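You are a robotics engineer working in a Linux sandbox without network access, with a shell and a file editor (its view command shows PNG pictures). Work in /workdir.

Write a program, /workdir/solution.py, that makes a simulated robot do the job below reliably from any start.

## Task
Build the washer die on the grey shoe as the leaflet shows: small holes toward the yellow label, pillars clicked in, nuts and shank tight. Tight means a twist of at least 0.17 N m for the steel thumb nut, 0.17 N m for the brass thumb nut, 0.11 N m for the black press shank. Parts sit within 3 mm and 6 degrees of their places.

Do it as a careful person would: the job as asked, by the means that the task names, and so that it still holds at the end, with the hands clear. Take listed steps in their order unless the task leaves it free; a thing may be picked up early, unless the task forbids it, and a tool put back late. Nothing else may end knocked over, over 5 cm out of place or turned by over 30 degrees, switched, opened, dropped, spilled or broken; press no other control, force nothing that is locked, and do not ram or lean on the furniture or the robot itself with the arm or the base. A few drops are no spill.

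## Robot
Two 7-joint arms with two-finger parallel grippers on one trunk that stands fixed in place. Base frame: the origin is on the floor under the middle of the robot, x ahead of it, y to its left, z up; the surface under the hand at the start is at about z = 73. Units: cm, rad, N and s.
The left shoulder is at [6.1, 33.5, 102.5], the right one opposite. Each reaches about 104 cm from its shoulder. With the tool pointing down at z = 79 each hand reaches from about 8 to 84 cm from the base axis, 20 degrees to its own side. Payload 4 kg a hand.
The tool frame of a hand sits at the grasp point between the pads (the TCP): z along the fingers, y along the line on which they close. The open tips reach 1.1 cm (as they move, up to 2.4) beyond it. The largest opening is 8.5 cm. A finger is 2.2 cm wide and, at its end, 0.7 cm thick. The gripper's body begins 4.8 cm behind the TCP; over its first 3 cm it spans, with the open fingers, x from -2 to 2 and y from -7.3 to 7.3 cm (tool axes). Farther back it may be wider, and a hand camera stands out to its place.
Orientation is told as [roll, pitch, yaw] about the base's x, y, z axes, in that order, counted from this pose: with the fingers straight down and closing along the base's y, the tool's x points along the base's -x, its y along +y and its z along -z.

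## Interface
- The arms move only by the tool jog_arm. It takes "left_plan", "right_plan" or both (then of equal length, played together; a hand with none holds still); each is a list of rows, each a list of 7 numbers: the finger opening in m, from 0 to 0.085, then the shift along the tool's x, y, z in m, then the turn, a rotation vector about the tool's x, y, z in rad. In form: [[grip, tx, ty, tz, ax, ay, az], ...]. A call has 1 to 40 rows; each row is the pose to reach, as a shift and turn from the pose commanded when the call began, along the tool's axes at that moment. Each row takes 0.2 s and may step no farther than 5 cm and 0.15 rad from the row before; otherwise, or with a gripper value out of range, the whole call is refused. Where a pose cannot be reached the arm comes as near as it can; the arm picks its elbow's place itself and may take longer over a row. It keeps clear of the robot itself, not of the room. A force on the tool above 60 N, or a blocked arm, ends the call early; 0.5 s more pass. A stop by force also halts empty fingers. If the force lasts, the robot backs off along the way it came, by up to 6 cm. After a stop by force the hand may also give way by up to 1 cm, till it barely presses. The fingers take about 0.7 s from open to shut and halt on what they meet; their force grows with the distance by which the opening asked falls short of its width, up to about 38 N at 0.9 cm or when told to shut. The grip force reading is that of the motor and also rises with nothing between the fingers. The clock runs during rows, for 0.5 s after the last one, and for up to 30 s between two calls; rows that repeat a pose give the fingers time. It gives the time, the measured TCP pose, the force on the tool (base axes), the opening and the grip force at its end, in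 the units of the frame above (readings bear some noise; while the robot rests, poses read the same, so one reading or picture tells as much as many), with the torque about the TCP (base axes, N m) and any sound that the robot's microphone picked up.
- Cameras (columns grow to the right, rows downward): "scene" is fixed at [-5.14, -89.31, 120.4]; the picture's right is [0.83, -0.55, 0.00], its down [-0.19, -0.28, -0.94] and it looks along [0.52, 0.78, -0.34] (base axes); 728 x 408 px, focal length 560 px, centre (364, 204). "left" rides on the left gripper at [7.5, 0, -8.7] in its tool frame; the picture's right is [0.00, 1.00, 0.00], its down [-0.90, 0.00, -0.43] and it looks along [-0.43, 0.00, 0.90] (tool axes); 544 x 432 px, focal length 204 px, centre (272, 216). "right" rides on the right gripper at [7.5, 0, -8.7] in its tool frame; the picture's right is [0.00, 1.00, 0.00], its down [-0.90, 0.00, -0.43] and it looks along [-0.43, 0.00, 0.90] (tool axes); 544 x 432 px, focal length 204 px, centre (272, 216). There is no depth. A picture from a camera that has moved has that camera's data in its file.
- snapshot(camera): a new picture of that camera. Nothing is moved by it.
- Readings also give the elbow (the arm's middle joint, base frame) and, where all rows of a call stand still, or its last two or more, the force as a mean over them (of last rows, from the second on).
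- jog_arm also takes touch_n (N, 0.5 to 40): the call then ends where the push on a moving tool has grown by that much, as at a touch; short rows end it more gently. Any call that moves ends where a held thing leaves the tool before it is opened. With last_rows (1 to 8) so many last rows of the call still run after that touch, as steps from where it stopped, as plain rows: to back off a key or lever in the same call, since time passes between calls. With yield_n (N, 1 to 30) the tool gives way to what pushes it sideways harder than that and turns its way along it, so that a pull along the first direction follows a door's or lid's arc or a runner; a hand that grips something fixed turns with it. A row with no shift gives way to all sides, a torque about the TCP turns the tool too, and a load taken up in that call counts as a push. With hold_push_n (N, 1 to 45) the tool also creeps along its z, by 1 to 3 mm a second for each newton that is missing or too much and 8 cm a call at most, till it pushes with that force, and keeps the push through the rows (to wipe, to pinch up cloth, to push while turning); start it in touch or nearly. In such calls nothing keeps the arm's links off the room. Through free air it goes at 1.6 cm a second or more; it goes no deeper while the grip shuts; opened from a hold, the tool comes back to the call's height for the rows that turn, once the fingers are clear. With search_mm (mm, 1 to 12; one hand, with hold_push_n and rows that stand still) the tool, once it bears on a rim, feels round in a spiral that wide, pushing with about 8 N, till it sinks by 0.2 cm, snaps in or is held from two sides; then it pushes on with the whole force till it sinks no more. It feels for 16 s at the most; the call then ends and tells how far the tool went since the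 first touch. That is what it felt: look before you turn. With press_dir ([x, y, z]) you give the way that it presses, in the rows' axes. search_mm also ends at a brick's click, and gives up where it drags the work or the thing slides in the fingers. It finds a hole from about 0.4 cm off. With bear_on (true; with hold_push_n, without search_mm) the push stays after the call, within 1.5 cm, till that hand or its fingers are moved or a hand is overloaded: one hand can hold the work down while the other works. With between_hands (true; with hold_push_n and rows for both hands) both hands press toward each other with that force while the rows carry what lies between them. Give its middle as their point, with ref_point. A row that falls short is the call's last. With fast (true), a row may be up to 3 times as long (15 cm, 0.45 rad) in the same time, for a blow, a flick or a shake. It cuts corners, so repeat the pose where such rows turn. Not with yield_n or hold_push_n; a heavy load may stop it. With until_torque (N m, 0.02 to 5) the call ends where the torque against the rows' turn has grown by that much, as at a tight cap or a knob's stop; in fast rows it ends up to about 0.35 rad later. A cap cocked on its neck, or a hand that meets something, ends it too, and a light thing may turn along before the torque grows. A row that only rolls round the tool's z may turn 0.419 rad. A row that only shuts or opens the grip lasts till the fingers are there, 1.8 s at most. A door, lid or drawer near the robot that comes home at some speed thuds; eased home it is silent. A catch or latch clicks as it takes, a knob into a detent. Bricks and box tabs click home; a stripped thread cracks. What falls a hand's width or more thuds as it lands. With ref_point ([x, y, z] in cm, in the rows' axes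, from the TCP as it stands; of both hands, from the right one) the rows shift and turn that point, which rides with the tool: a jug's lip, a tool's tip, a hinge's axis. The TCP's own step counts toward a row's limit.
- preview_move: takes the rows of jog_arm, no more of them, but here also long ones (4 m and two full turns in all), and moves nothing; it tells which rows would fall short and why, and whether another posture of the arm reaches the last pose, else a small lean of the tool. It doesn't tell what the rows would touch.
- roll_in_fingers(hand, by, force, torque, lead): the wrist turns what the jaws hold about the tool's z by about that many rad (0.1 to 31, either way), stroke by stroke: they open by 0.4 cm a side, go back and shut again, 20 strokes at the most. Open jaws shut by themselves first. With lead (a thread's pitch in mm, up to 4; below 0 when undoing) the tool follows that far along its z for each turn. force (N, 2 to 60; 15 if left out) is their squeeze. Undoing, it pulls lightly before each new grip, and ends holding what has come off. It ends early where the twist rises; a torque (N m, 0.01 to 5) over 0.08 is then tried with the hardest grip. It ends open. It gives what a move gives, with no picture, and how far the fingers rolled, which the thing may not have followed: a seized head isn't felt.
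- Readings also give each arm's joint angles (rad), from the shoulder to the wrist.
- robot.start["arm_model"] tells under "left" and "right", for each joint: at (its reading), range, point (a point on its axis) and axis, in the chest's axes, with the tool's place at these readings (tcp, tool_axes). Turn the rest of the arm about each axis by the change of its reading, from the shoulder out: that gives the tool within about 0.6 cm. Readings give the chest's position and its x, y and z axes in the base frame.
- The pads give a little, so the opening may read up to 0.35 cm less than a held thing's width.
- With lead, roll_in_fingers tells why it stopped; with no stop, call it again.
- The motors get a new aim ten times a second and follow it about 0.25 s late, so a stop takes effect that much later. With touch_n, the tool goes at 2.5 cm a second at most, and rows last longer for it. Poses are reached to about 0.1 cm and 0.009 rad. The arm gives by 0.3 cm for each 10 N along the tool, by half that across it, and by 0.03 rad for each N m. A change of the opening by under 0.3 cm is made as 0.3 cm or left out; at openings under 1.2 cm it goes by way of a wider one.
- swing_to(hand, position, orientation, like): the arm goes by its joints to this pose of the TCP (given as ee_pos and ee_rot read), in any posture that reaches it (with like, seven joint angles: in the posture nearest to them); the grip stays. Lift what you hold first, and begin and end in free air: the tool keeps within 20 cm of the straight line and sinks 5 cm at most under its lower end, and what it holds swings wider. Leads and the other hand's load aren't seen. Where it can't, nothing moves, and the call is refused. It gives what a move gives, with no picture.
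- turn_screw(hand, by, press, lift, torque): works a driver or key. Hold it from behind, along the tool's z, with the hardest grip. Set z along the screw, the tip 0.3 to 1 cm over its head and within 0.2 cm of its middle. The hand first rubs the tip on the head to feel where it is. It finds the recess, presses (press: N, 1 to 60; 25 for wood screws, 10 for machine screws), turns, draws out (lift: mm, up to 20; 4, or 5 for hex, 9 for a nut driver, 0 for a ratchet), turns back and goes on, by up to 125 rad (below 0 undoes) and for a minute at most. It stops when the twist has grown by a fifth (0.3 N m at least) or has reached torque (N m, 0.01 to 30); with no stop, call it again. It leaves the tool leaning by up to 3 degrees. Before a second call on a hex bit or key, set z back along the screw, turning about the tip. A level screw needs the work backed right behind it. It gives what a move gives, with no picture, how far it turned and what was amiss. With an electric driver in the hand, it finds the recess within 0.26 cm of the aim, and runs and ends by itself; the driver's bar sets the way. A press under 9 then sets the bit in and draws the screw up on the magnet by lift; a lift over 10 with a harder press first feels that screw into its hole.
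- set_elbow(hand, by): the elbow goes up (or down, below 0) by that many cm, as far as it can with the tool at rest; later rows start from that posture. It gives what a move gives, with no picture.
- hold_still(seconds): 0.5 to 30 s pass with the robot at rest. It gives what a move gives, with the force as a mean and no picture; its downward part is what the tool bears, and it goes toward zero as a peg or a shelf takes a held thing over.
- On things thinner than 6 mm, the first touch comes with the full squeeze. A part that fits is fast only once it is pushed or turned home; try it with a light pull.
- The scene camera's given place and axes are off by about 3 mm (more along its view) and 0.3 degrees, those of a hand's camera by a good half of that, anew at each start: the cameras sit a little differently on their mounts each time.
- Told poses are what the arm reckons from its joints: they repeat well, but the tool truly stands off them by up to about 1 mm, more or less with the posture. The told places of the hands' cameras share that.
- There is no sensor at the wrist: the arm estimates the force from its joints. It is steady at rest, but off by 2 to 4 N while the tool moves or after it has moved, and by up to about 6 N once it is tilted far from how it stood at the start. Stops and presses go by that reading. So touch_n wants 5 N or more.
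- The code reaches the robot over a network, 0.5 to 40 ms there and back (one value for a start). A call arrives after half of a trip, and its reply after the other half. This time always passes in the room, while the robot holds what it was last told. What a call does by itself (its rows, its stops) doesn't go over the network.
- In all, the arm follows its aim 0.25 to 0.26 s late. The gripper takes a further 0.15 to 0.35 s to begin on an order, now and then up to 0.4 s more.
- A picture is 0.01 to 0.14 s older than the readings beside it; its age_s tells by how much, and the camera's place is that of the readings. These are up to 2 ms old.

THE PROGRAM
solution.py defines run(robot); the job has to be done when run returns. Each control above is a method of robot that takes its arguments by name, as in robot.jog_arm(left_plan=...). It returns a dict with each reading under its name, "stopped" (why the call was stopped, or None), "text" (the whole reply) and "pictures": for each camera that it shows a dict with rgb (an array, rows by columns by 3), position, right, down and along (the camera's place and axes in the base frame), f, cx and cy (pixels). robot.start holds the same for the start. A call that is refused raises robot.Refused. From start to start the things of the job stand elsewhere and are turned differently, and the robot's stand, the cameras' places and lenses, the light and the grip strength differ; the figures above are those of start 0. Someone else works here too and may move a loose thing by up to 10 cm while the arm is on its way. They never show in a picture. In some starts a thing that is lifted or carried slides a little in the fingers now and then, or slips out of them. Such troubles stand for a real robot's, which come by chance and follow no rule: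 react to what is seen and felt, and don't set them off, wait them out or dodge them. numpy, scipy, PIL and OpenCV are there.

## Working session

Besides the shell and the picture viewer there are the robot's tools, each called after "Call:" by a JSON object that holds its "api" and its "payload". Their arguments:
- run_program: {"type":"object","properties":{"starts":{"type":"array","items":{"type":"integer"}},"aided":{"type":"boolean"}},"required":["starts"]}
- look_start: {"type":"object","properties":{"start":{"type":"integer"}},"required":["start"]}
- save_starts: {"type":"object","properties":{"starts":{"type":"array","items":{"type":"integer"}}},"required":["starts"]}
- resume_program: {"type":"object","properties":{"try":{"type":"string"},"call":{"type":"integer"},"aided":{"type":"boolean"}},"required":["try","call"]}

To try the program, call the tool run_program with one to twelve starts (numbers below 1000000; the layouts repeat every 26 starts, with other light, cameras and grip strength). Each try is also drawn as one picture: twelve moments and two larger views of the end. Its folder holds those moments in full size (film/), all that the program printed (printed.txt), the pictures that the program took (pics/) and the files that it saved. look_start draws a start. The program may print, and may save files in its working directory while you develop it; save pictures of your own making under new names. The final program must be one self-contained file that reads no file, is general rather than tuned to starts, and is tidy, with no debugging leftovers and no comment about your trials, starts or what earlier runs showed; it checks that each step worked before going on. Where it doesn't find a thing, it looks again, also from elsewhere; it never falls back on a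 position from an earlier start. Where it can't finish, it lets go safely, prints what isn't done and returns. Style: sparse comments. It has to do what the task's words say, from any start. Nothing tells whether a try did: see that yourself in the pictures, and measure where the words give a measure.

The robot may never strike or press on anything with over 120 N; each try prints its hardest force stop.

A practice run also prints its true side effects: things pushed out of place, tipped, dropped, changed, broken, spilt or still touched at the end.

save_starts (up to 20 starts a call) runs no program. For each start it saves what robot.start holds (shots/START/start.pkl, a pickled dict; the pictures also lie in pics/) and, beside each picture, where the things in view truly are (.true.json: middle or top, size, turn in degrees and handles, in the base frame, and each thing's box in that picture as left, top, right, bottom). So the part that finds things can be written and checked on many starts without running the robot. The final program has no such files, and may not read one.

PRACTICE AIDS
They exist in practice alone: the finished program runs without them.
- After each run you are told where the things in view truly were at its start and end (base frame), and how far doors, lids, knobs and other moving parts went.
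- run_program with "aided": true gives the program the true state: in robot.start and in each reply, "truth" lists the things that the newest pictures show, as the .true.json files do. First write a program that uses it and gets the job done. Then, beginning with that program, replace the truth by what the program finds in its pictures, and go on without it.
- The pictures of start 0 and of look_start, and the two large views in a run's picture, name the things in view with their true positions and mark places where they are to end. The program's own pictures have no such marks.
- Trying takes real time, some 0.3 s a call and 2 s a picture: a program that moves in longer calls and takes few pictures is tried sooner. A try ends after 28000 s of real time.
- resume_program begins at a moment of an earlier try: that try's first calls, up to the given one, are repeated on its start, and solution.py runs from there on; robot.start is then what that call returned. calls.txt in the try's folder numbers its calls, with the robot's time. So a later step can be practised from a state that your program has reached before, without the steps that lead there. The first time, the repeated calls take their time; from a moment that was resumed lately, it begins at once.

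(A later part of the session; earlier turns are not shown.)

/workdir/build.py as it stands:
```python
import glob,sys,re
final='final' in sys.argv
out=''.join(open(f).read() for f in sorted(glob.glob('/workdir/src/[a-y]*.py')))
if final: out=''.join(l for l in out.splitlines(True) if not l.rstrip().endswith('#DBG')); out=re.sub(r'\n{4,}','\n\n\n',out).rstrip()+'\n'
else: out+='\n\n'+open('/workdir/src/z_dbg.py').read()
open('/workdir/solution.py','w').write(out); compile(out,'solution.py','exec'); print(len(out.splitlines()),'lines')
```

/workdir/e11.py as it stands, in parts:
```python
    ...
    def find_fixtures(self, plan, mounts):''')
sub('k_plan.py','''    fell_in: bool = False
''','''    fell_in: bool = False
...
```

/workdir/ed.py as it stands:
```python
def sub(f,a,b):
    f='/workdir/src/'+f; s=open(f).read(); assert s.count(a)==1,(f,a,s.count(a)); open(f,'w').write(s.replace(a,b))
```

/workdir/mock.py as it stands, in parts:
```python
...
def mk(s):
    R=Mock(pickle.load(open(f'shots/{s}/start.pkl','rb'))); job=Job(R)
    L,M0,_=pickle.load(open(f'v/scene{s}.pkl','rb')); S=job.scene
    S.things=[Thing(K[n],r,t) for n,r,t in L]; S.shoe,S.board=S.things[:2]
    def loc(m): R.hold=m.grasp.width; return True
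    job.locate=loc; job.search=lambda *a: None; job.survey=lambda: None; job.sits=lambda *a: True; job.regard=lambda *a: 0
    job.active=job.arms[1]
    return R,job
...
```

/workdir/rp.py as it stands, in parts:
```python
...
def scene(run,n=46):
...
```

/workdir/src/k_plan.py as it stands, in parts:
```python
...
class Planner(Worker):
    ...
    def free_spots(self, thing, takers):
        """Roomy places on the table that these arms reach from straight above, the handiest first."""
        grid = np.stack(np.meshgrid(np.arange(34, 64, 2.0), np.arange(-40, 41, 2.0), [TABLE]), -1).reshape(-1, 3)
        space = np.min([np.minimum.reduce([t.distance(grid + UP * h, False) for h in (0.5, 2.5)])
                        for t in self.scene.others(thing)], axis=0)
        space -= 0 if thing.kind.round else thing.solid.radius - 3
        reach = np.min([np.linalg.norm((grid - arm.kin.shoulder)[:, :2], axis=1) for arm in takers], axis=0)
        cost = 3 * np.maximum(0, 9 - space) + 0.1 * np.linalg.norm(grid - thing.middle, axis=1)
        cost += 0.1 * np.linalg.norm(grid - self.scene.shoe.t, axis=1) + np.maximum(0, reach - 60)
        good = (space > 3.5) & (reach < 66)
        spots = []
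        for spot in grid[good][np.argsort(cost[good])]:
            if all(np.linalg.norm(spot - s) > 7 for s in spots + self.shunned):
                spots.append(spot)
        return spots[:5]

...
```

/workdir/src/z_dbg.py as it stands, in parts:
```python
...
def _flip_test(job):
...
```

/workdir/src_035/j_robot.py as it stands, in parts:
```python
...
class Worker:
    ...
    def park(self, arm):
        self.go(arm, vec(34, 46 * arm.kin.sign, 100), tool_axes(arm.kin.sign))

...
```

```bash
cd /workdir && cat > g4.py <<'EOF'
import mock
from mock import *
cases=[tuple(map(int,a.split(','))) for a in sys.argv[1:]]
for s,n in cases:
    R,job=mk(s); mock._START=n
    for a in job.arms: job.park(a)
    mock._flip_test(job); print('calls',R.n,job.scene.senses.values())
EOF
(timeout 500 python3 g4.py 8,400 > o1.txt 2>&1 & timeout 500 python3 g4.py 1,400 > o2.txt 2>&1; wait); cut -c1-210 o1.txt | head -14; echo; cut -c1-210 o2.txt | head -20
```

```text
0s MOVE <top plate [68.13 25.8  73.6 ] tilt 0 yaw 91.9 s 0.00> left <top plate [ 34.  -28.   73.6] tilt 0 yaw 0.0 s 0.00> cost 1.73 slant 0 across 1 low 0.2 play 1.1
1s MOVE <press shank [ 49.02 -36.58  74.2 ] tilt 90 yaw -75.5 s 0.00> right <press shank [ 46.   -38.    75.53] tilt 0 yaw 135.0 s 0.00> cost 2.51 slant 0.68 across 0 low 3.0 play 1.8
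1s MOVE <press shank [ 46.   -38.    75.53] tilt 0 yaw 135.0 s 1.00> right <press shank [ 46.   -38.    75.53] tilt 0 yaw 90.0 s 0.00> cost 0.03 slant 0 across 0 low 3.0 play 1.8
1s MOVE <press shank [ 46.   -38.    75.53] tilt 0 yaw 90.0 s 1.00> right <press shank [ 46.   -38.    75.53] tilt 0 yaw 90.0 s 0.00> cost 0.03 slant 0 across 0 low 3.0 play 1.8
1s MOVE <press shank [ 46.   -38.    75.53] tilt 0 yaw 90.0 s 1.00> right <press shank [ 46.   -38.    75.53] tilt 0 yaw 90.0 s 0.00> cost 0.03 slant 0 across 0 low 3.0 play 1.8
2s MOVE <press shank [ 46.   -38.    75.53] tilt 0 yaw 90.0 s 1.00> right <press shank [ 46.   -38.    75.53] tilt 0 yaw 90.0 s 0.00> cost 0.03 slant 0 across 0 low 3.0 play 1.8
2s MOVE <press shank [ 46.   -38.    75.53] tilt 0 yaw 90.0 s 1.00> right <press shank [ 46.   -38.    75.53] tilt 0 yaw 90.0 s 0.00> cost 0.03 slant 0 across 0 low 3.0 play 1.8
2s MOVE <press shank [ 46.   -38.    75.53] tilt 0 yaw 90.0 s 1.00> right <press shank [ 46.   -38.    75.53] tilt 0 yaw 90.0 s 0.00> cost 0.03 slant 0 across 0 low 3.0 play 1.8
2s MOVE <press shank [ 46.   -38.    75.53] tilt 0 yaw 90.0 s 1.00> right <press shank [ 46.   -38.    75.53] tilt 0 yaw 90.0 s 0.00> cost 0.03 slant 0 across 0 low 3.0 play 1.8
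3s MOVE <press shank [ 46.   -38.    75.53] tilt 0 yaw 90.0 s 1.00> right <press shank [ 46.   -38.    75.53] tilt 0 yaw 90.0 s 0.00> cost 0.03 slant 0 across 0 low 3.0 play 1.8
3s MOVE <press shank [ 46.   -38.    75.53] tilt 0 yaw 90.0 s 1.00> right <press shank [ 46.   -38.    75.53] tilt 0 yaw 90.0 s 0.00> cost 0.03 slant 0 across 0 low 3.0 play 1.8
3s MOVE <press shank [ 46.   -38.    75.53] tilt 0 yaw 90.0 s 1.00> right <press shank [ 46.   -38.    75.53] tilt 0 yaw 90.0 s 0.00> cost 0.03 slant 0 across 0 low 3.0 play 1.8
3s MOVE <press shank [ 46.   -38.    75.53] tilt 0 yaw 90.0 s 1.00> right <press shank [ 46.   -38.    75.53] tilt 0 yaw 90.0 s 0.00> cost 0.03 slant 0 across 0 low 3.0 play 1.8
4s MOVE <press shank [ 46.   -38.    75.53] tilt 0 yaw 90.0 s 1.00> right <press shank [ 46.   -38.    75.53] tilt 0 yaw 90.0 s 0.00> cost 0.03 slant 0 across 0 low 3.0 play 1.8

0s MOVE <top plate [58.72 36.79 73.6 ] tilt 0 yaw -70.3 s 0.00> left <top plate [ 34.  -18.   73.6] tilt 0 yaw -45.0 s 0.00> cost 1.02 slant 0 across 1 low 0.2 play 1.8
1s MOVE <press shank [ 47.3  -33.18  74.2 ] tilt 90 yaw -164.4 s 0.00> right <press shank [36.   -2.   75.53] tilt 0 yaw -15.0 s 0.00> cost 4.44 slant -0.85 across 0.7 low 3.0 play 1.8
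1s MOVE <press shank [36.   -2.   75.53] tilt 0 yaw -15.0 s 1.00> left seat cost 0.22 slant 0 across 0 low 3.0 play 1.8
1s MOVE <top plate [ 34.  -18.   73.6] tilt 0 yaw 30.0 s 1.00> left <top plate [ 34.  -18.   73.6] tilt 0 yaw -45.0 s 0.00> cost 1.01 slant 0 across 1 low 0.2 play 1.8
2s MOVE <press shank [36.   -2.   75.53] tilt 0 yaw 0.0 s 1.00> left seat cost 0.22 slant 0 across 0 low 3.0 play 1.8
2s MOVE <top plate [ 34.  -18.   73.6] tilt 0 yaw 30.0 s 1.00> left <top plate [ 34.  -18.   73.6] tilt 0 yaw -45.0 s 0.00> cost 1.01 slant 0 across 1 low 0.2 play 1.8
calls 162 dict_values([1])
```

```bash
cd /workdir && cat > e12.py <<'EOF'
from ed import sub
sub('k_plan.py','''        reach = np.min([np.linalg.norm((grid - arm.kin.shoulder)[:, :2], axis=1) for arm in takers], axis=0)
''','''        reach = np.array([np.linalg.norm((grid - arm.kin.shoulder)[:, :2], axis=1) for arm in takers])
        reach = np.where(reach > 33, reach, np.inf).min(0)
''')
EOF
python3 e12.py; (timeout 500 python3 g4.py 8,400 3,400 5,400 > o1.txt 2>&1 & timeout 500 python3 g4.py 10,400 11,401 2,400 > o2.txt 2>&1; wait); cut -c1-150 o1.txt | head -30; echo; cut -c1-150 o2.txt | head -30
```

```text
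0s MOVE <top plate [68.13 25.8  73.6 ] tilt 0 yaw 91.9 s 0.00> left <top plate [62.  40.  73.6] tilt 0 yaw 30.0 s 0.00> cost 1.43 slant 0 across 1 low
1s MOVE <press shank [ 49.02 -36.58  74.2 ] tilt 90 yaw -75.5 s 0.00> right <press shank [ 46.   -30.    75.53] tilt 0 yaw 150.0 s 0.00> cost 2.51 sla
1s MOVE <press shank [ 46.   -30.    75.53] tilt 0 yaw 150.0 s 1.00> right seat cost 0.03 slant 0 across 0 low 3.0 play 1.8
1s MOVE <top plate [34.  12.  73.6] tilt 0 yaw 60.0 s 1.00> left <top plate [34.  12.  73.6] tilt 0 yaw -30.0 s 0.00> cost 1.53 slant 0 across 1 low 0
2s MOVE <press shank [ 46.   -24.    75.53] tilt 0 yaw 0.0 s 1.00> right seat cost 0.14 slant 0 across 0 low 3.0 play 1.8
2s MOVE <top plate [ 40.  -40.   73.6] tilt 0 yaw -15.0 s 1.00> right <top plate [ 40.  -40.   73.6] tilt 0 yaw -15.0 s 0.00> cost 1.2 slant 0 across 
calls 154 dict_values([1])
2s MOVE <top plate [59.95 16.92 73.6 ] tilt 0 yaw 94.2 s 0.00> left <top plate [38.  12.  73.6] tilt 0 yaw -30.0 s 0.00> cost 1.02 slant 0 across 1 lo
3s MOVE <press shank [ 43.25 -28.75  74.2 ] tilt 90 yaw -120.6 s 0.00> right <press shank [ 40.   -32.    75.53] tilt 0 yaw 180.0 s 0.00> cost 3.25 sl
   !! joint/ reach right [40.34 -8.85 80.15] [ 1.29  0.68  0.87  2.4   1.08 -0.49 -0.73]
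   !! joint/ reach right [ 41.63 -31.51  81.  ] [-0.53  0.51 -0.36  2.43  1.33 -0.16 -0.35]
3s MOVE <press shank [ 40.   -32.    75.53] tilt 0 yaw 180.0 s 1.00> right seat cost 0.15 slant 0 across 0 low 3.0 play 1.8
3s MOVE <top plate [38.  12.  73.6] tilt 0 yaw 60.0 s 1.00> left <top plate [38.  12.  73.6] tilt 0 yaw -30.0 s 0.00> cost 1.04 slant 0 across 1 low 0
4s MOVE <press shank [ 40.   -32.    75.53] tilt 0 yaw 0.0 s 1.00> right seat cost 0.15 slant 0 across 0 low 3.0 play 1.8
4s MOVE <top plate [38.  12.  73.6] tilt 0 yaw 60.0 s 1.00> left <top plate [38.  12.  73.6] tilt 0 yaw -30.0 s 0.00> cost 1.04 slant 0 across 1 low 0
calls 164 dict_values([1])
5s LOST the top plate is not where it was
Traceback (most recent call last):
  File "/workdir/g4.py", line 7, in <module>
    mock._flip_test(job); print('calls',R.n,job.scene.senses.values())
    ~~~~~~~~~~~~~~~^^^^^
  File "/workdir/src/z_dbg.py", line 89, in _flip_test
    S.senses[kind] = -1; settle_kind(kind)
                         ~~~~~~~~~~~^^^^^^
  File "/workdir/src/z_dbg.py", line 85, in settle_kind
    try: job.advance(seats)
         ~~~~~~~~~~~^^^^^^^
  File "/workdir/src/l_job.py", line 438, in advance
    raise Stuck(f'the {kind.name} was not found')
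mock.Stuck: the top plate was not found

0s MOVE <top plate [55.6  31.95 73.6 ] tilt 0 yaw 161.5 s 0.00> left <top plate [40.  36.  73.6] tilt 0 yaw 0.0 s 0.00> cost 1.14 slant 0 across 1 low
1s MOVE <press shank [ 76.3  -33.88  75.1 ] tilt 90 yaw 0.0 s 0.00> right <press shank [35.81 25.26 74.2 ] tilt 90 yaw 150.0 s 0.00> cost 7.51 slant 1
1s MOVE <press shank [35.81 25.26 74.2 ] tilt 90 yaw 150.0 s 1.00> right <press shank [38.   24.   75.53] tilt 0 yaw 135.0 s 0.00> cost 3.88 slant 0.6
   !! joint/ reach right [34.55 25.43 81.38] [ 1.31  1.46 -0.39  0.13  0.87  1.89 -1.99]
   !! joint/ reach right [36.14 24.51 81.6 ] [ 1.08  1.38 -0.41  0.19  0.45  1.84 -1.76]
1s MOVE <press shank [38.   24.   75.53] tilt 0 yaw 135.0 s 1.00> right seat cost 0.02 slant 0 across 0 low 3.0 play 1.8
2s MOVE <top plate [34.   2.  73.6] tilt 0 yaw 45.0 s 1.00> left <top plate [34.   2.  73.6] tilt 0 yaw -45.0 s 0.00> cost 1.03 slant 0 across 1 low 0
2s MOVE <press shank [34.   20.   75.53] tilt 0 yaw 120.0 s 1.00> right seat cost 0.02 slant 0 across 0 low 3.0 play 1.8
2s MOVE <top plate [34.   2.  73.6] tilt 0 yaw 45.0 s 1.00> left <top plate [34.   2.  73.6] tilt 0 yaw -45.0 s 0.00> cost 1.03 slant 0 across 1 low 0
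calls 172 dict_values([1])
3s MOVE <die plate [38.25  8.14 73.6 ] tilt 0 yaw -60.7 s 0.00> left <die plate [34.   8.  73.6] tilt 0 yaw -45.0 s 0.00> cost 1.2 slant 0 across 1 lo
3s MOVE <spacer plate [68.57  8.58 73.4 ] tilt 0 yaw 113.8 s 0.00> left <spacer plate [40.  22.  73.4] tilt 0 yaw -15.0 s 0.00> cost 1.07 slant 0 acro
calls 64 dict_values([1, 1])
4s MOVE <top plate [63.56 39.59 73.6 ] tilt 0 yaw -90.2 s 0.00> left <top plate [34.  14.  73.6] tilt 0 yaw 150.0 s 0.00> cost 2.45 slant 0 across -1 
5s MOVE <press shank [ 79.22 -20.99  74.2 ] tilt 90 yaw -106.7 s 0.00> right <press shank [42.    4.   75.53] tilt 0 yaw 150.0 s 0.00> cost 4.69 slant
5s MOVE <press shank [42.    4.   75.53] tilt 0 yaw 150.0 s 1.00> right seat cost 0.02 slant 0 across 0 low 3.0 play 1.8
5s MOVE <top plate [34.  14.  73.6] tilt 0 yaw -135.0 s 1.00> left <top plate [36.  16.  73.6] tilt 0 yaw -30.0 s 0.00> cost 1.31 slant 0 across 1 low
6s MOVE <press shank [42.    4.   75.53] tilt 0 yaw 30.0 s 1.00> right seat cost 0.02 slant 0 across 0 low 3.0 play 1.8
6s MOVE <top plate [34.  16.  73.6] tilt 0 yaw 60.0 s 1.00> left <top plate [36.  18.  73.6] tilt 0 yaw -30.0 s 0.00> cost 1.46 slant 0 across 1 low 0
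calls 160 dict_values([1])
```

```bash
cd /workdir && python3 build.py
```

```text
2544 lines
```

Call:
{"api": "run_program", "payload": {"starts": [400,401,402,403]}}

```text
start 400: the program ran to its end; ended at 438 s after 268 calls; force stops 0; side effects: none; picture: runs/036_start400/film.png
truly, at the start (base frame, cm): steel die plate middle [48.9, 14.2, 73.6], turned 149.0 degrees; small die ring middle [50.0, -4.1, 73.6], turned 58.0 degrees; large die ring middle [62.7, -28.6, 74.5], turned -126.0 degrees; blue stripper plate middle [58.7, 45.0, 73.5], turned -38.0 degrees; long punch plate middle [74.0, 37.5, 75.1], turned -99.0 degrees; green spacer plate middle [74.2, 21.0, 73.4], turned 2.0 degrees; red top plate middle [55.6, 31.9, 73.6], turned -19.0 degrees; small round punch middle [56.5, 6.6, 75.4], turned -50.0 degrees; large round punch middle [38.5, -14.0, 75.4], turned -55.0 degrees; yellow die spring middle [70.6, 1.5, 75.0], turned -23.0 degrees; brass guide bush middle [40.9, -24.4, 75.0], turned 138.0 degrees; yellow die spring middle [57.3, -4.3, 74.3], turned 180.0 degrees; brass guide bush middle [48.4, -39.6, 75.0], turned -49.0 degrees; steel thumb nut middle [89.5, -12.6, 73.7], turned -133.0 degrees; brass thumb nut middle [62.7, -11.3, 74.6], turned 109.0 degrees; guide pillar middle [75.0, -10.0, 78.9], turned -90.0 degrees
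truly, at the end (base frame, cm): 
Not done: die plate, large die ring, small die ring, stripper plate, steel thumb nut, steel thumb nut, guide pillar, guide pillar, die spring, die spring, guide bush, guide bush, punch plate, large punch, small punch, spacer plate, top plate, brass thumb nut, brass thumb nut, press shank

start 401: the program ran to its end; ended at 391 s after 185 calls; force stops 0; side effects: none; picture: runs/036_start401/film.png
truly, at the start (base frame, cm): steel die plate middle [38.2, 8.1, 73.6], turned -61.0 degrees; small die ring middle [56.8, -43.0, 73.6], turned 58.0 degrees; large die ring middle [82.4, -17.1, 73.6], turned 114.0 degrees; blue stripper plate middle [47.6, 34.9, 73.5], turned -43.0 degrees; long punch plate middle [68.8, 33.4, 75.1], turned 90.0 degrees; green spacer plate middle [68.5, 8.6, 73.4], turned 114.0 degrees; red top plate middle [61.6, 30.2, 73.6], turned -90.0 degrees; small round punch middle [68.2, -46.4, 75.4], turned -150.0 degrees; large round punch middle [39.2, -29.1, 75.4], turned -41.0 degrees; yellow die spring middle [47.4, 10.6, 75.0], turned -173.0 degrees; brass guide bush middle [75.5, -12.4, 75.0], turned 8.0 degrees; yellow die spring middle [59.1, -21.2, 75.9], turned -169.0 degrees; brass guide bush middle [75.3, -25.5, 75.0], turned -155.0 degrees; steel thumb nut middle [46.8, 0.1, 73.7], turned 128.0 degrees; brass thumb nut middle [54.7, -33.0, 74.6], turned 69.0 degrees; guide pillar middle [70.0, -15.0, 78.9], turned -90.0 degrees
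truly, at the end (base frame, cm): 
Not done: die plate, large die ring, small die ring, stripper plate, steel thumb nut, steel thumb nut, guide pillar, guide pillar, die spring, die spring, guide bush, guide bush, punch plate, large punch, small punch, spacer plate, top plate, brass thumb nut, brass thumb nut, press shank

start 402: the program ran to its end; ended at 561 s after 273 calls; force stops 0; side effects: none; picture: runs/036_start402/film.png
truly, at the start (base frame, cm): steel die plate middle [66.1, 7.4, 73.6], turned 104.0 degrees; small die ring middle [70.2, -47.4, 73.6], turned 130.0 degrees; large die ring middle [69.6, -7.0, 73.6], turned 55.0 degrees; blue stripper plate middle [51.0, 42.6, 73.5], turned -133.0 degrees; long punch plate middle [69.8, 24.9, 75.1], turned -94.0 degrees; green spacer plate middle [42.7, 14.6, 73.4], turned -55.0 degrees; red top plate middle [58.6, 24.8, 73.6], turned -95.0 degrees; small round punch middle [46.3, -0.3, 75.4], turned 0.0 degrees; large round punch middle [59.5, -31.3, 76.3], turned 0.0 degrees; yellow die spring middle [50.6, -49.3, 75.0], turned 11.0 degrees; brass guide bush middle [48.3, -30.3, 75.0], turned 108.0 degrees; yellow die spring middle [44.5, -6.8, 75.0], turned 49.0 degrees; brass guide bush middle [36.4, -30.6, 75.0], turned 137.0 degrees; steel thumb nut middle [87.2, -24.9, 73.7], turned -101.0 degrees; brass thumb nut middle [40.1, -16.4, 73.7], turned -16.0 degrees; guide pillar middle [70.0, -20.0, 78.9], turned -90.0 degrees
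truly, at the end (base frame, cm): steel die plate middle [66.1, 7.4, 73.6], turned 104.0 degrees; small die ring middle [70.2, -47.4, 73.6], turned 130.0 degrees; large die ring middle [69.6, -7.0, 73.6], turned 55.0 degrees; blue stripper plate middle [51.0, 42.6, 73.5], turned -133.0 degrees; long punch plate middle [69.8, 24.9, 75.1], turned -94.0 degrees; green spacer plate middle [42.7, 14.6, 73.4], turned -55.0 degrees; red top plate middle [34.0, 2.1, 73.6], turned -135.0 degrees; small round punch middle [46.3, -0.3, 75.4], turned 0.0 degrees; large round punch middle [59.5, -31.3, 76.3], turned 0.0 degrees; yellow die spring middle [50.6, -49.3, 75.0], turned 11.0 degrees; brass guide bush middle [48.3, -30.3, 75.0], turned 108.0 degrees; yellow die spring middle [44.5, -6.8, 75.0], turned 49.0 degrees; brass guide bush middle [36.4, -30.6, 75.0], turned 137.0 degrees; steel thumb nut middle [87.2, -24.9, 73.7], turned -101.0 degrees; brass thumb nut middle [40.1, -16.4, 73.7], turned -16.0 degrees; guide pillar middle [70.0, -20.0, 78.9], turned -90.0 degrees
Not done: die plate, large die ring, small die ring, stripper plate, steel thumb nut, steel thumb nut, guide pillar, guide pillar, die spring, die spring, guide bush, guide bush, punch plate, large punch, small punch, spacer plate, top plate, brass thumb nut, brass thumb nut, press shank

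start 403: the program ran to its end; ended at 422 s after 205 calls; force stops 0; side effects: none; picture: runs/036_start403/film.png
truly, at the start (base frame, cm): steel die plate middle [46.6, 17.1, 73.6], turned 103.0 degrees; small die ring middle [44.3, 6.4, 73.6], turned 135.0 degrees; large die ring middle [47.3, -6.5, 73.6], turned 177.0 degrees; blue stripper plate middle [46.7, 37.8, 73.5], turned 121.0 degrees; long punch plate middle [77.3, 40.2, 75.1], turned 0.0 degrees; green spacer plate middle [69.3, 9.7, 73.4], turned 98.0 degrees; red top plate middle [59.3, 39.3, 73.6], turned -105.0 degrees; small round punch middle [45.7, -21.1, 75.4], turned -19.0 degrees; large round punch middle [85.2, -13.7, 75.4], turned 40.0 degrees; yellow die spring middle [71.2, 14.3, 75.8], turned -98.0 degrees; brass guide bush middle [63.2, 8.6, 75.0], turned 15.0 degrees; yellow die spring middle [57.7, -5.0, 75.0], turned -27.0 degrees; brass guide bush middle [40.4, 1.8, 75.0], turned 177.0 degrees; steel thumb nut middle [44.0, -13.6, 73.7], turned 158.0 degrees; brass thumb nut middle [58.8, -17.4, 74.6], turned -15.0 degrees; guide pillar middle [71.3, -12.0, 78.9], turned -91.0 degrees
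truly, at the end (base frame, cm): steel die plate middle [38.0, 18.0, 73.6], turned -120.0 degrees; large die ring middle [47.3, -6.5, 73.6], turned 177.0 degrees; blue stripper plate middle [46.7, 37.8, 73.5], turned 121.0 degrees; long punch plate middle [77.3, 40.2, 75.1], turned 0.0 degrees; green spacer plate middle [40.0, -40.1, 73.4], turned 165.0 degrees; small round punch middle [45.7, -21.1, 75.4], turned -19.0 degrees; large round punch middle [85.2, -13.7, 75.4], turned 40.0 degrees; yellow die spring middle [34.0, -8.0, 75.0], turned 112.0 degrees; yellow die spring middle [57.7, -5.0, 75.0], turned -27.0 degrees; steel thumb nut middle [44.0, -13.6, 73.7], turned 158.0 degrees; brass thumb nut middle [58.8, -17.4, 74.6], turned -15.0 degrees; guide pillar middle [71.3, -12.0, 78.9], turned -91.0 degrees; steel thumb nut middle [53.7, -10.0, 74.6], turned 157.0 degrees; brass thumb nut middle [55.8, -35.1, 74.6], turned 162.0 degrees; guide pillar middle [71.2, -17.0, 78.9], turned -91.0 degrees; black press shank middle [61.9, -21.7, 75.1], turned 115.0 degrees
Not done: die plate, large die ring, small die ring, stripper plate, steel thumb nut, steel thumb nut, guide pillar, guide pillar, die spring, die spring, guide bush, guide bush, punch plate, large punch, small punch, spacer plate, top plate, brass thumb nut, brass thumb nut, press shank
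```

```bash
cd /workdir; for s in 400 401 402 403; do echo == $s; grep -E "^(MOVE|LOST|TROUBLE|SETTLED|refused)|handover|thread\?|  set " runs/036_start$s/log.txt | cut -c1-170; done
```

```text
== 400
MOVE <top plate [55.59 31.92 73.6 ] tilt 0 yaw 161.4 s 0.86> left <top plate [40.  36.  73.6] tilt 0 yaw 0.0 s 0.00> cost 1.14 slant 0 across 1 low 0.2 play 1.8
  handover 1.01 -1.89 [50.9  -3.2  97.98] [48.01  0.01 97.99]
  set top plate [ 0.05 -0.    0.14]
SETTLED [<top plate [34.05  2.   73.6 ] tilt 0 yaw 45.0 s 1.00>]
MOVE <press shank [ 76.33 -33.77  75.1 ] tilt 90 yaw -22.2 s 0.59> right <press shank [35.81 25.26 74.2 ] tilt 90 yaw -93.4 s 0.00> cost 8.24 slant -1.9 across -0.5 low 4
  set press shank [0.01 0.05 0.01]
MOVE <press shank [35.82 25.31 74.2 ] tilt 90 yaw -93.4 s 1.00> right <press shank [38.   24.   75.53] tilt 0 yaw 135.0 s 0.00> cost 3.88 slant 0.68 across -0.7 low 3.0 p
refused it found no way there; nothing moved
refused it found no way there; nothing moved
refused it found no way there; nothing moved
TROUBLE the right arm cannot go there: it found no way there; nothing moved
MOVE <press shank [35.82 25.31 74.2 ] tilt 90 yaw -93.4 s 1.00> right <press shank [38.   24.   75.53] tilt 0 yaw 135.0 s 0.00> cost 3.88 slant 0.68 across -0.7 low 3.0 p
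refused it found no way there; nothing moved
refused it found no way there; nothing moved
refused it found no way there; nothing moved
TROUBLE the right arm cannot go there: it found no way there; nothing moved
MOVE <press shank [35.82 25.31 74.2 ] tilt 90 yaw -93.4 s 1.00> right <press shank [38.   24.   75.53] tilt 0 yaw 135.0 s 0.00> cost 3.88 slant 0.68 across -0.7 low 3.0 p
refused it found no way there; nothing moved
refused it found no way there; nothing moved
refused it found no way there; nothing moved
TROUBLE the right arm cannot go there: it found no way there; nothing moved
MOVE <press shank [35.82 25.31 74.2 ] tilt 90 yaw -93.4 s 1.00> right <press shank [38.   24.   75.53] tilt 0 yaw 135.0 s 0.00> cost 3.88 slant 0.68 across -0.7 low 3.0 p
refused it found no way there; nothing moved
refused it found no way there; nothing moved
refused it found no way there; nothing moved
TROUBLE the right arm cannot go there: it found no way there; nothing moved
MOVE <press shank [35.82 25.31 74.2 ] tilt 90 yaw -93.4 s 1.00> right <press shank [38.   24.   75.53] tilt 0 yaw 135.0 s 0.00> cost 3.88 slant 0.68 across -0.7 low 3.0 p
refused it found no way there; nothing moved
refused it found no way there; nothing moved
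refused it found no way there; nothing moved
TROUBLE the right arm cannot go there: it found no way there; nothing moved
MOVE <press shank [35.82 25.31 74.2 ] tilt 90 yaw -93.4 s 1.00> right <press shank [38.   24.   75.53] tilt 0 yaw 135.0 s 0.00> cost 3.88 slant 0.68 across -0.7 low 3.0 p
refused it found no way there; nothing moved
refused it found no way there; nothing moved
refused it found no way there; nothing moved
TROUBLE the right arm cannot go there: it found no way there; nothing moved
MOVE <press shank [35.82 25.31 74.2 ] tilt 90 yaw -93.4 s 1.00> right <press shank [38.   24.   75.53] tilt 0 yaw 135.0 s 0.00> cost 3.88 slant 0.68 across -0.7 low 3.0 p
refused it found no way there; nothing moved
refused it found no way there; nothing moved
refused it found no way there; nothing moved
TROUBLE the right arm cannot go there: it found no way there; nothing moved
MOVE <press shank [35.82 25.31 74.2 ] tilt 90 yaw -93.4 s 1.00> right <press shank [38.   24.   75.53] tilt 0 yaw 135.0 s 0.00> cost 3.88 slant 0.68 across -0.7 low 3.0 p
refused it found no way there; nothing moved
refused it found no way there; nothing moved
refused it found no way there; nothing moved
TROUBLE the right arm cannot go there: it found no way there; nothing moved
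MOVE <press shank [35.82 25.31 74.2 ] tilt 90 yaw -93.4 s 1.00> right <press shank [38.   24.   75.53] tilt 0 yaw 135.0 s 0.00> cost 3.88 slant 0.68 across -0.7 low 3.0 p
refused it found no way there; nothing moved
refused it found no way there; nothing moved
refused it found no way there; nothing moved
TROUBLE the right arm cannot go there: it found no way there; nothing moved
MOVE <press shank [35.82 25.31 74.2 ] tilt 90 yaw -93.4 s 1.00> right <press shank [38.   24.   75.53] tilt 0 yaw 135.0 s 0.00> cost 3.88 slant 0.68 across -0.7 low 3.0 p
refused it found no way there; nothing moved
refused it found no way there; nothing moved
refused it found no way there; nothing moved
TROUBLE the right arm cannot go there: it found no way there; nothing moved
MOVE <press shank [35.82 25.31 74.2 ] tilt 90 yaw -93.4 s 1.00> right <press shank [38.   24.   75.53] tilt 0 yaw 135.0 s 0.00> cost 3.88 slant 0.68 across -0.7 low 3.0 p
refused it found no way there; nothing moved
refused it found no way there; nothing moved
refused it found no way there; nothing moved
TROUBLE the right arm cannot go there: it found no way there; nothing moved
MOVE <press shank [35.82 25.31 74.2 ] tilt 90 yaw -93.4 s 1.00> right <press shank [38.   24.   75.53] tilt 0 yaw 135.0 s 0.00> cost 3.88 slant 0.68 across -0.7 low 3.0 p
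refused it found no way there; nothing moved
refused it found no way there; nothing moved
refused it found no way there; nothing moved
TROUBLE the right arm cannot go there: it found no way there; nothing moved
MOVE <press shank [35.82 25.31 74.2 ] tilt 90 yaw -93.4 s 1.00> right <press shank [38.   24.   75.53] tilt 0 yaw 135.0 s 0.00> cost 3.88 slant 0.68 across -0.7 low 3.0 p
refused it found no way there; nothing moved
refused it found no way there; nothing moved
refused it found no way there; nothing moved
TROUBLE the right arm cannot go there: it found no way there; nothing moved
MOVE <press shank [35.82 25.31 74.2 ] tilt 90 yaw -93.4 s 1.00> right <press shank [38.   24.   75.53] tilt 0 yaw 135.0 s 0.00> cost 3.88 slant 0.68 across -0.7 low 3.0 p
refused it found no way there; nothing moved
refused it found no way there; nothing moved
refused it found no way there; nothing moved
TROUBLE the right arm cannot go there: it found no way there; nothing moved
MOVE <press shank [35.82 25.31 74.2 ] tilt 90 yaw -93.4 s 1.00> right <press shank [38.   24.   75.53] tilt 0 yaw 135.0 s 0.00> cost 3.88 slant 0.68 across -0.7 low 3.0 p
refused it found no way there; nothing moved
refused it found no way there; nothing moved
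refused it found no way there; nothing moved
TROUBLE the right arm cannot go there: it found no way there; nothing moved
MOVE <press shank [35.82 25.31 74.2 ] tilt 90 yaw -93.4 s 1.00> right <press shank [38.   24.   75.53] tilt 0 yaw 135.0 s 0.00> cost 3.88 slant 0.68 across -0.7 low 3.0 p
refused it found no way there; nothing moved
refused it found no way there; nothing moved
refused it found no way there; nothing moved
TROUBLE the right arm cannot go there: it found no way there; nothing moved
MOVE <press shank [35.82 25.31 74.2 ] tilt 90 yaw -93.4 s 1.00> right <press shank [38.   24.   75.53] tilt 0 yaw 135.0 s 0.00> cost 3.88 slant 0.68 across -0.7 low 3.0 p
refused it found no way there; nothing moved
refused it found no way there; nothing moved
refused it found no way there; nothing moved
TROUBLE the right arm cannot go there: it found no way there; nothing moved
MOVE <press shank [35.82 25.31 74.2 ] tilt 90 yaw -93.4 s 1.00> right <press shank [38.   24.   75.53] tilt 0 yaw 135.0 s 0.00> cost 3.88 slant 0.68 across -0.7 low 3.0 p
refused it found no way there; nothing moved
refused it found no way there; nothing moved
refused it found no way there; nothing moved
TROUBLE the right arm cannot go there: it found no way there; nothing moved
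MOVE <press shank [35.82 25.31 74.2 ] tilt 90 yaw -93.4 s 1.00> right <press shank [38.   24.   75.53] tilt 0 yaw 135.0 s 0.00> cost 3.88 slant 0.68 across -0.7 low 3.0 p
refused it found no way there; nothing moved
refused it found no way there; nothing moved
refused it found no way there; nothing moved
TROUBLE the right arm cannot go there: it found no way there; nothing moved
MOVE <press shank [35.82 25.31 74.2 ] tilt 90 yaw -93.4 s 1.00> right <press shank [38.   24.   75.53] tilt 0 yaw 135.0 s 0.00> cost 3.88 slant 0.68 across -0.7 low 3.0 p
refused it found no way there; nothing moved
refused it found no way there; nothing moved
refused it found no way there; nothing moved
TROUBLE the right arm cannot go there: it found no way there; nothing moved
MOVE <press shank [35.82 25.31 74.2 ] tilt 90 yaw -93.4 s 1.00> right <press shank [38.   24.   75.53] tilt 0 yaw 135.0 s 0.00> cost 3.88 slant 0.68 across -0.7 low 3.0 p
refused it found no way there; nothing moved
refused it found no way there; nothing moved
refused it found no way there; nothing moved
TROUBLE the right arm cannot go there: it found no way there; nothing moved
MOVE <press shank [35.82 25.31 74.2 ] tilt 90 yaw -93.4 s 1.00> right <press shank [38.   24.   75.53] tilt 0 yaw 135.0 s 0.00> cost 3.88 slant 0.68 across -0.7 low 3.0 p
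refused it found no way there; nothing moved
refused it found no way there; nothing moved
refused it found no way there; nothing moved
TROUBLE the right arm cannot go there: it found no way there; nothing moved
MOVE <press shank [35.82 25.31 74.2 ] tilt 90 yaw -93.4 s 1.00> right <press shank [38.   24.   75.53] tilt 0 yaw 135.0 s 0.00> cost 3.88 slant 0.68 across -0.7 low 3.0 p
refused it found no way there; nothing moved
refused it found no way there; nothing moved
refused it found no way there; nothing moved
TROUBLE the right arm cannot go there: it found no way there; nothing moved
MOVE <press shank [35.82 25.31 74.2 ] tilt 90 yaw -93.4 s 1.00> right <press shank [38.   24.   75.53] tilt 0 yaw 135.0 s 0.00> cost 3.88 slant 0.68 across -0.7 low 3.0 p
refused it found no way there; nothing moved
refused it found no way there; nothing moved
refused it found no way there; nothing moved
TROUBLE the right arm cannot go there: it found no way there; nothing moved
MOVE <press shank [35.82 25.31 74.2 ] tilt 90 yaw -93.4 s 1.00> right <press shank [38.   24.   75.53] tilt 0 yaw 135.0 s 0.00> cost 3.88 slant 0.68 across -0.7 low 3.0 p
refused it found no way there; nothing moved
refused it found no way there; nothing moved
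refused it found no way there; nothing moved
TROUBLE the right arm cannot go there: it found no way there; nothing moved
MOVE <press shank [35.82 25.31 74.2 ] tilt 90 yaw -93.4 s 1.00> right <press shank [38.   24.   75.53] tilt 0 yaw 135.0 s 0.00> cost 3.88 slant 0.68 across -0.7 low 3.0 p
refused it found no way there; nothing moved
refused it found no way there; nothing moved
refused it found no way there; nothing moved
TROUBLE the right arm cannot go there: it found no way there; nothing moved
MOVE <press shank [35.82 25.31 74.2 ] tilt 90 yaw -93.4 s 1.00> right <press shank [38.   24.   75.53] tilt 0 yaw 135.0 s 0.00> cost 3.88 slant 0.68 across -0.7 low 3.0 p
refused it found no way there; nothing moved
refused it found no way there; nothing moved
refused it found no way there; nothing moved
TROUBLE the right arm cannot go there: it found no way there; nothing moved
== 401
MOVE <die plate [38.12  8.09 73.6 ] tilt 0 yaw -60.7 s 0.80> left <die plate [34.   8.  73.6] tilt 0 yaw -45.0 s 0.00> cost 1.2 slant 0 across 1 low 0.2 play 1.8
  handover 1.01 -1.89 [50.96 -3.18 97.96] [48.07  0.04 97.96]
  set die plate [ 0.06 -0.02 -0.04]
SETTLED [<die plate [ 38.06 -10.02  73.6 ] tilt 0 yaw 30.0 s 1.00>]
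MOVE <spacer plate [68.45  8.54 73.4 ] tilt 0 yaw 113.8 s 0.76> left <spacer plate [38.  20.  73.4] tilt 0 yaw -15.0 s 0.00> cost 1.12 slant 0 across 1 low 0.16 play 1.8
  handover 1.0 -1.9 [50.93 -3.59 98.  ] [48.04 -0.03 98.01]
  set spacer plate [0.   0.03 0.02]
SETTLED [<spacer plate [34.    6.03 73.4 ] tilt 0 yaw 60.0 s 1.00>]
== 402
MOVE <top plate [58.54 24.84 73.6 ] tilt 0 yaw -94.7 s 0.84> left <top plate [54.  24.  73.6] tilt 0 yaw 0.0 s 0.00> cost 1.02 slant 0 across 1 low 0.2 play 1.8
  handover 1.0 -1.9 [50.93 -3.17 97.99] [48.03  0.01 97.99]
  set top plate [ 0.03  0.01 -0.04]
SETTLED [<top plate [34.03  2.01 73.6 ] tilt 0 yaw 45.0 s 1.00>]
MOVE <press shank [ 77.08 -44.3   74.2 ] tilt 90 yaw 134.2 s 0.72> right <press shank [ 38.74 -42.19  74.2 ] tilt 90 yaw -120.0 s 0.00> cost 5.69 slant 1.57 across 0.5 lo
  set press shank [-0.01 -0.03 -0.  ]
MOVE <press shank [ 38.73 -42.22  74.2 ] tilt 90 yaw -120.0 s 1.00> right <press shank [ 40.   -40.    75.53] tilt 0 yaw 165.0 s 0.00> cost 2.57 slant 0.68 across 0 low 3
  set press shank [-0.03  0.01  0.12]
MOVE <press shank [ 39.97 -39.99  75.53] tilt 0 yaw 165.0 s 1.00> right seat cost 0.12 slant 0 across 0 low 3.0 play 1.8
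  thread? 0.48 0.01
  set press shank [0.02 0.04 0.03]
MOVE <top plate [34.03  2.01 73.6 ] tilt 0 yaw 45.0 s 1.00> left <top plate [34.   2.  73.6] tilt 0 yaw -45.0 s 0.00> cost 1.03 slant 0 across 1 low 0.2 play 1.8
  handover 1.05 -1.85 [50.88 -3.16 97.92] [47.97  0.05 97.92]
  set top plate [ 0.04  0.01 -0.08]
SETTLED [<top plate [34.04  2.01 73.6 ] tilt 0 yaw 45.0 s 1.00>]
MOVE <press shank [ 40.02 -39.96  75.53] tilt 0 yaw 180.0 s 1.00> right seat cost 0.12 slant 0 across 0 low 3.0 play 1.8
  thread? 0.44 0.45
  set press shank [-0.    0.05 -0.01]
SETTLED [<top plate [34.04  2.01 73.6 ] tilt 0 yaw 45.0 s 1.00>]
== 403
MOVE <die plate [46.57 17.2  73.6 ] tilt 0 yaw 102.6 s 0.73> left <die plate [40.  20.  73.6] tilt 0 yaw -15.0 s 0.00> cost 1.06 slant 0 across 1 low 0.2 play 1.8
  handover 1.04 -1.86 [50.89 -3.15 97.96] [47.98  0.03 97.97]
  set die plate [0.04 0.01 0.01]
SETTLED [<die plate [38.04 18.01 73.6 ] tilt 0 yaw 60.0 s 1.00>]
MOVE <die spring [71.18 14.3  75.8 ] tilt 0 yaw 0.0 s 0.75> left <die spring [34. -8. 75.] tilt 0 yaw 30.0 s 0.00> cost 0.11 slant 0 across 0 low 2.1 play 1.8
  set die spring [ 0.03 -0.01  0.02]
MOVE <spacer plate [69.24  9.82 73.4 ] tilt 0 yaw 97.6 s 0.67> left <spacer plate [ 40.  -32.   73.4] tilt 0 yaw 90.0 s 0.00> cost 3.61 slant -0.2 across 1 low 0.16 play 
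  handover 0.68 -2.22 [50.34 -4.82 97.98] [47.98  0.05 97.95]
  set spacer plate [-0.   -0.04  0.05]
SETTLED [<spacer plate [ 40.   -40.04  73.4 ] tilt 0 yaw -15.0 s 1.00>]
```

View /workdir/runs/036_start402/film.png

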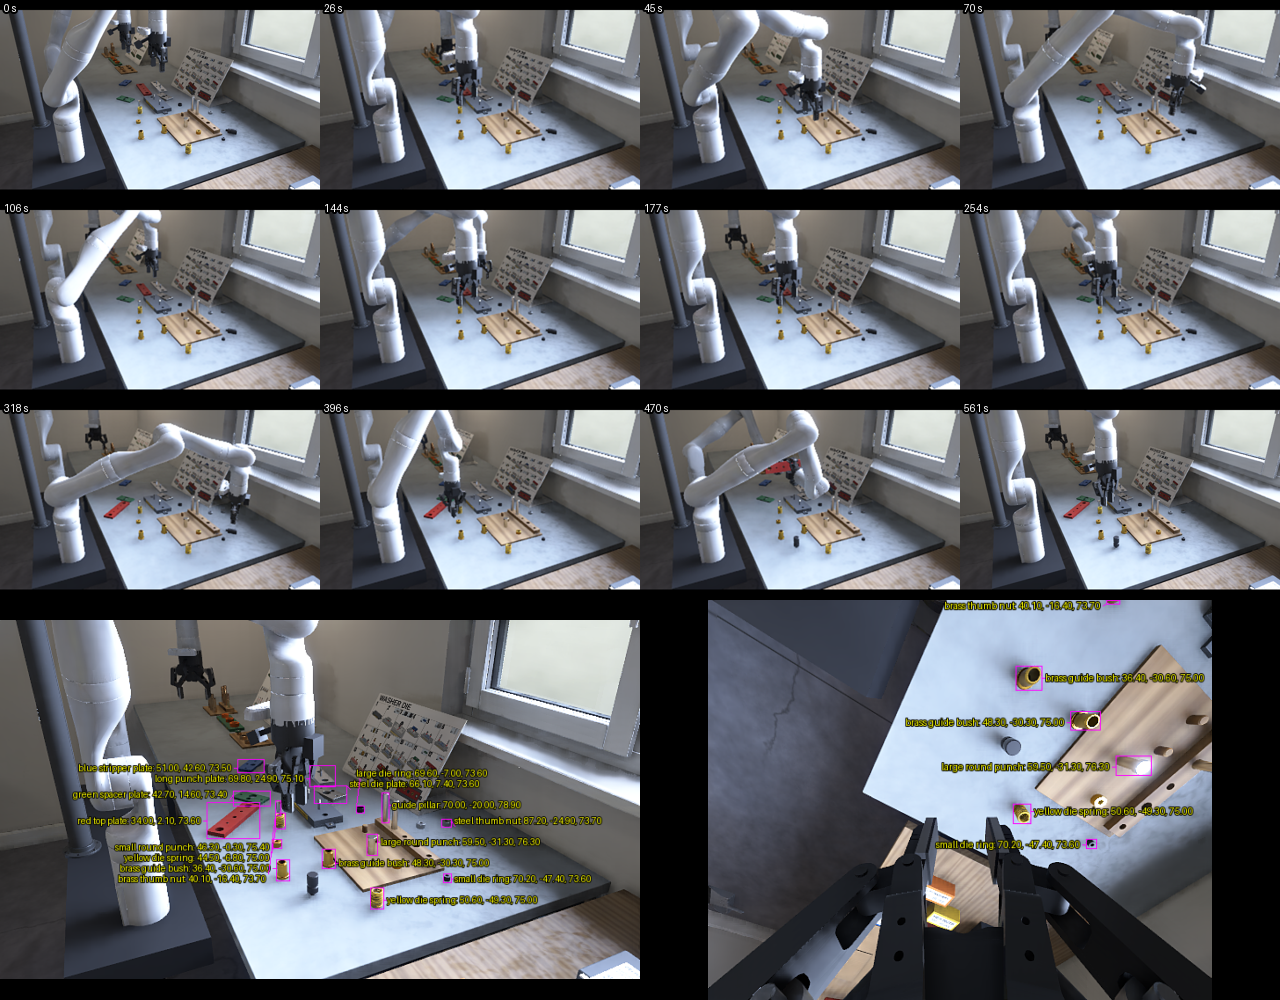

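```bash
cd /workdir; grep -n "refused" runs/036_start400/log.txt | head -1; n=$(grep -n "refused" runs/036_start400/log.txt | head -1 | cut -d: -f1); sed -n "$((n-12)),$((n+12))p" runs/036_start400/log.txt | cut -c1-200; tail -5 runs/036_start400/log.txt | cut -c1-200; sed -n 168,182p runs/036_start400/calls.txt | cut -c1-330
```

```text
201:refused it found no way there; nothing moved
    #171 381s r swing  [34.14 26.24 84.26] F [-1.4 -0.5 -2.4] T [ 0.03 -0.02 -0.14] w 2.49 t 396 
    #172 382s r jog_a  [34.14 26.17 79.22] F [-2.5 -0.1 -3.5] T [-0.05 -0.21  0.11] w 2.49 t 397 
    #173 384s r jog_a {'touch_n': 6} [34.19 26.17 76.8 ] F [-2.4 -0.8 -1.6] T [-0.11  0.01  0.04] w 2.49 t 399 
    #174 386s r jog_a {'touch_n': 5} [34.19 26.24 76.35] F [-3.3 -0.2  0.7] T [-0.18 -0.31  0.02] w 2.49 t 401 stopped in row 9 (right hand): touch
    #175 387s r jog_a {'touch_n': 5} [34.19 26.25 76.35] F [-3.2  0.   1. ] T [-0.19 -0.32  0.03] w 2.49 t 403 stopped in row 4 (right hand): touch
  set press shank [0.01 0.05 0.01]
    #176 388s r jog_a  [34.12 26.2  76.36] F [-2.7  0.1  0. ] T [-0.28 -0.26  0.02] w 3.31 t 404 
    #177 389s r jog_a  [34.19 26.21 79.94] F [-2.7 -0.6 -1.7] T [-0.19 -0.03 -0.28] w 3.31 t 406 
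  checkpoint 177 rss 273
MOVE <press shank [35.82 25.31 74.2 ] tilt 90 yaw -93.4 s 1.00> right <press shank [38.   24.   75.53] tilt 0 yaw 135.0 s 0.00> cost 3.88 slant 0.68 across -0.7 low 3.0 play 1.8
    #178 390s r jog_a  [34.18 26.21 79.91] F [-2.5 -0.6 -1.4] T [-0.26  0.04 -0.28] w 6.41 t 407 
    #179 392s r swing  [33.86 26.22 80.58] F [-0.5 -0.8 -0.2] T [0.01 0.1  0.06] w 6.41 t 410 
refused it found no way there; nothing moved
    #180 393s r swing  [33.72 26.2  80.53] F [-0.5 -0.4  0.2] T [ 0.02  0.   -0.13] w 6.41 t 413 
refused it found no way there; nothing moved
    #181 394s r swing  [33.56 26.23 80.84] F [-0.4 -0.5 -0.9] T [0.15 0.1  0.11] w 6.41 t 414 
refused it found no way there; nothing moved
TROUBLE the right arm cannot go there: it found no way there; nothing moved
  checkpoint 181 rss 273
MOVE <press shank [35.82 25.31 74.2 ] tilt 90 yaw -93.4 s 1.00> right <press shank [38.   24.   75.53] tilt 0 yaw 135.0 s 0.00> cost 3.88 slant 0.68 across -0.7 low 3.0 play 1.8
    #182 396s r swing  [33.25 26.34 81.67] F [ 0.7 -1.7  1.5] T [0.16 0.3  0.12] w 6.41 t 418 
refused it found no way there; nothing moved
refused it found no way there; nothing moved
refused it found no way there; nothing moved
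TROUBLE the right arm cannot go there: it found no way there; nothing moved
    #183 407s r swing  [33.4  17.29 84.  ] F [-1.5 -0.8 -1.6] T [ 0.02 -0.14 -0.08] w 6.41 t 425 
    #184 408s r swing  [33.5   8.2  86.23] F [-1.6 -0.6 -0.9] T [ 0.07 -0.02 -0.15] w 6.41 t 427 
    #185 410s r swing  [33.63 -9.82 90.83] F [-1.9 -0.2 -1.1] T [-0.2   0.16 -0.08] w 6.41 t 430 
    #186 413s r swing  [ 34.03 -45.97  99.98] F [-0.6 -0.6 -0.6] T [ 0.08  0.21 -0.11] w 6.41 t 437 
    #187 414s l swing  [34.   46.02 99.96] F [-0.4 -1.5  0.3] T [0.15 0.14 0.12] w 8.53 t 438 
168 388.2 s jog_arm
169 389.2 s jog_arm
170 392.5 s swing_to
171 395.9 s swing_to
172 397.0 s jog_arm
173 398.9 s jog_arm
174 401.3 s jog_arm
175 402.9 s jog_arm
176 404.2 s jog_arm
177 405.6 s jog_arm
178 407.0 s jog_arm
179 410.5 s swing_to
180 412.6 s swing_to
181 414.0 s swing_to
182 418.1 s swing_to
```

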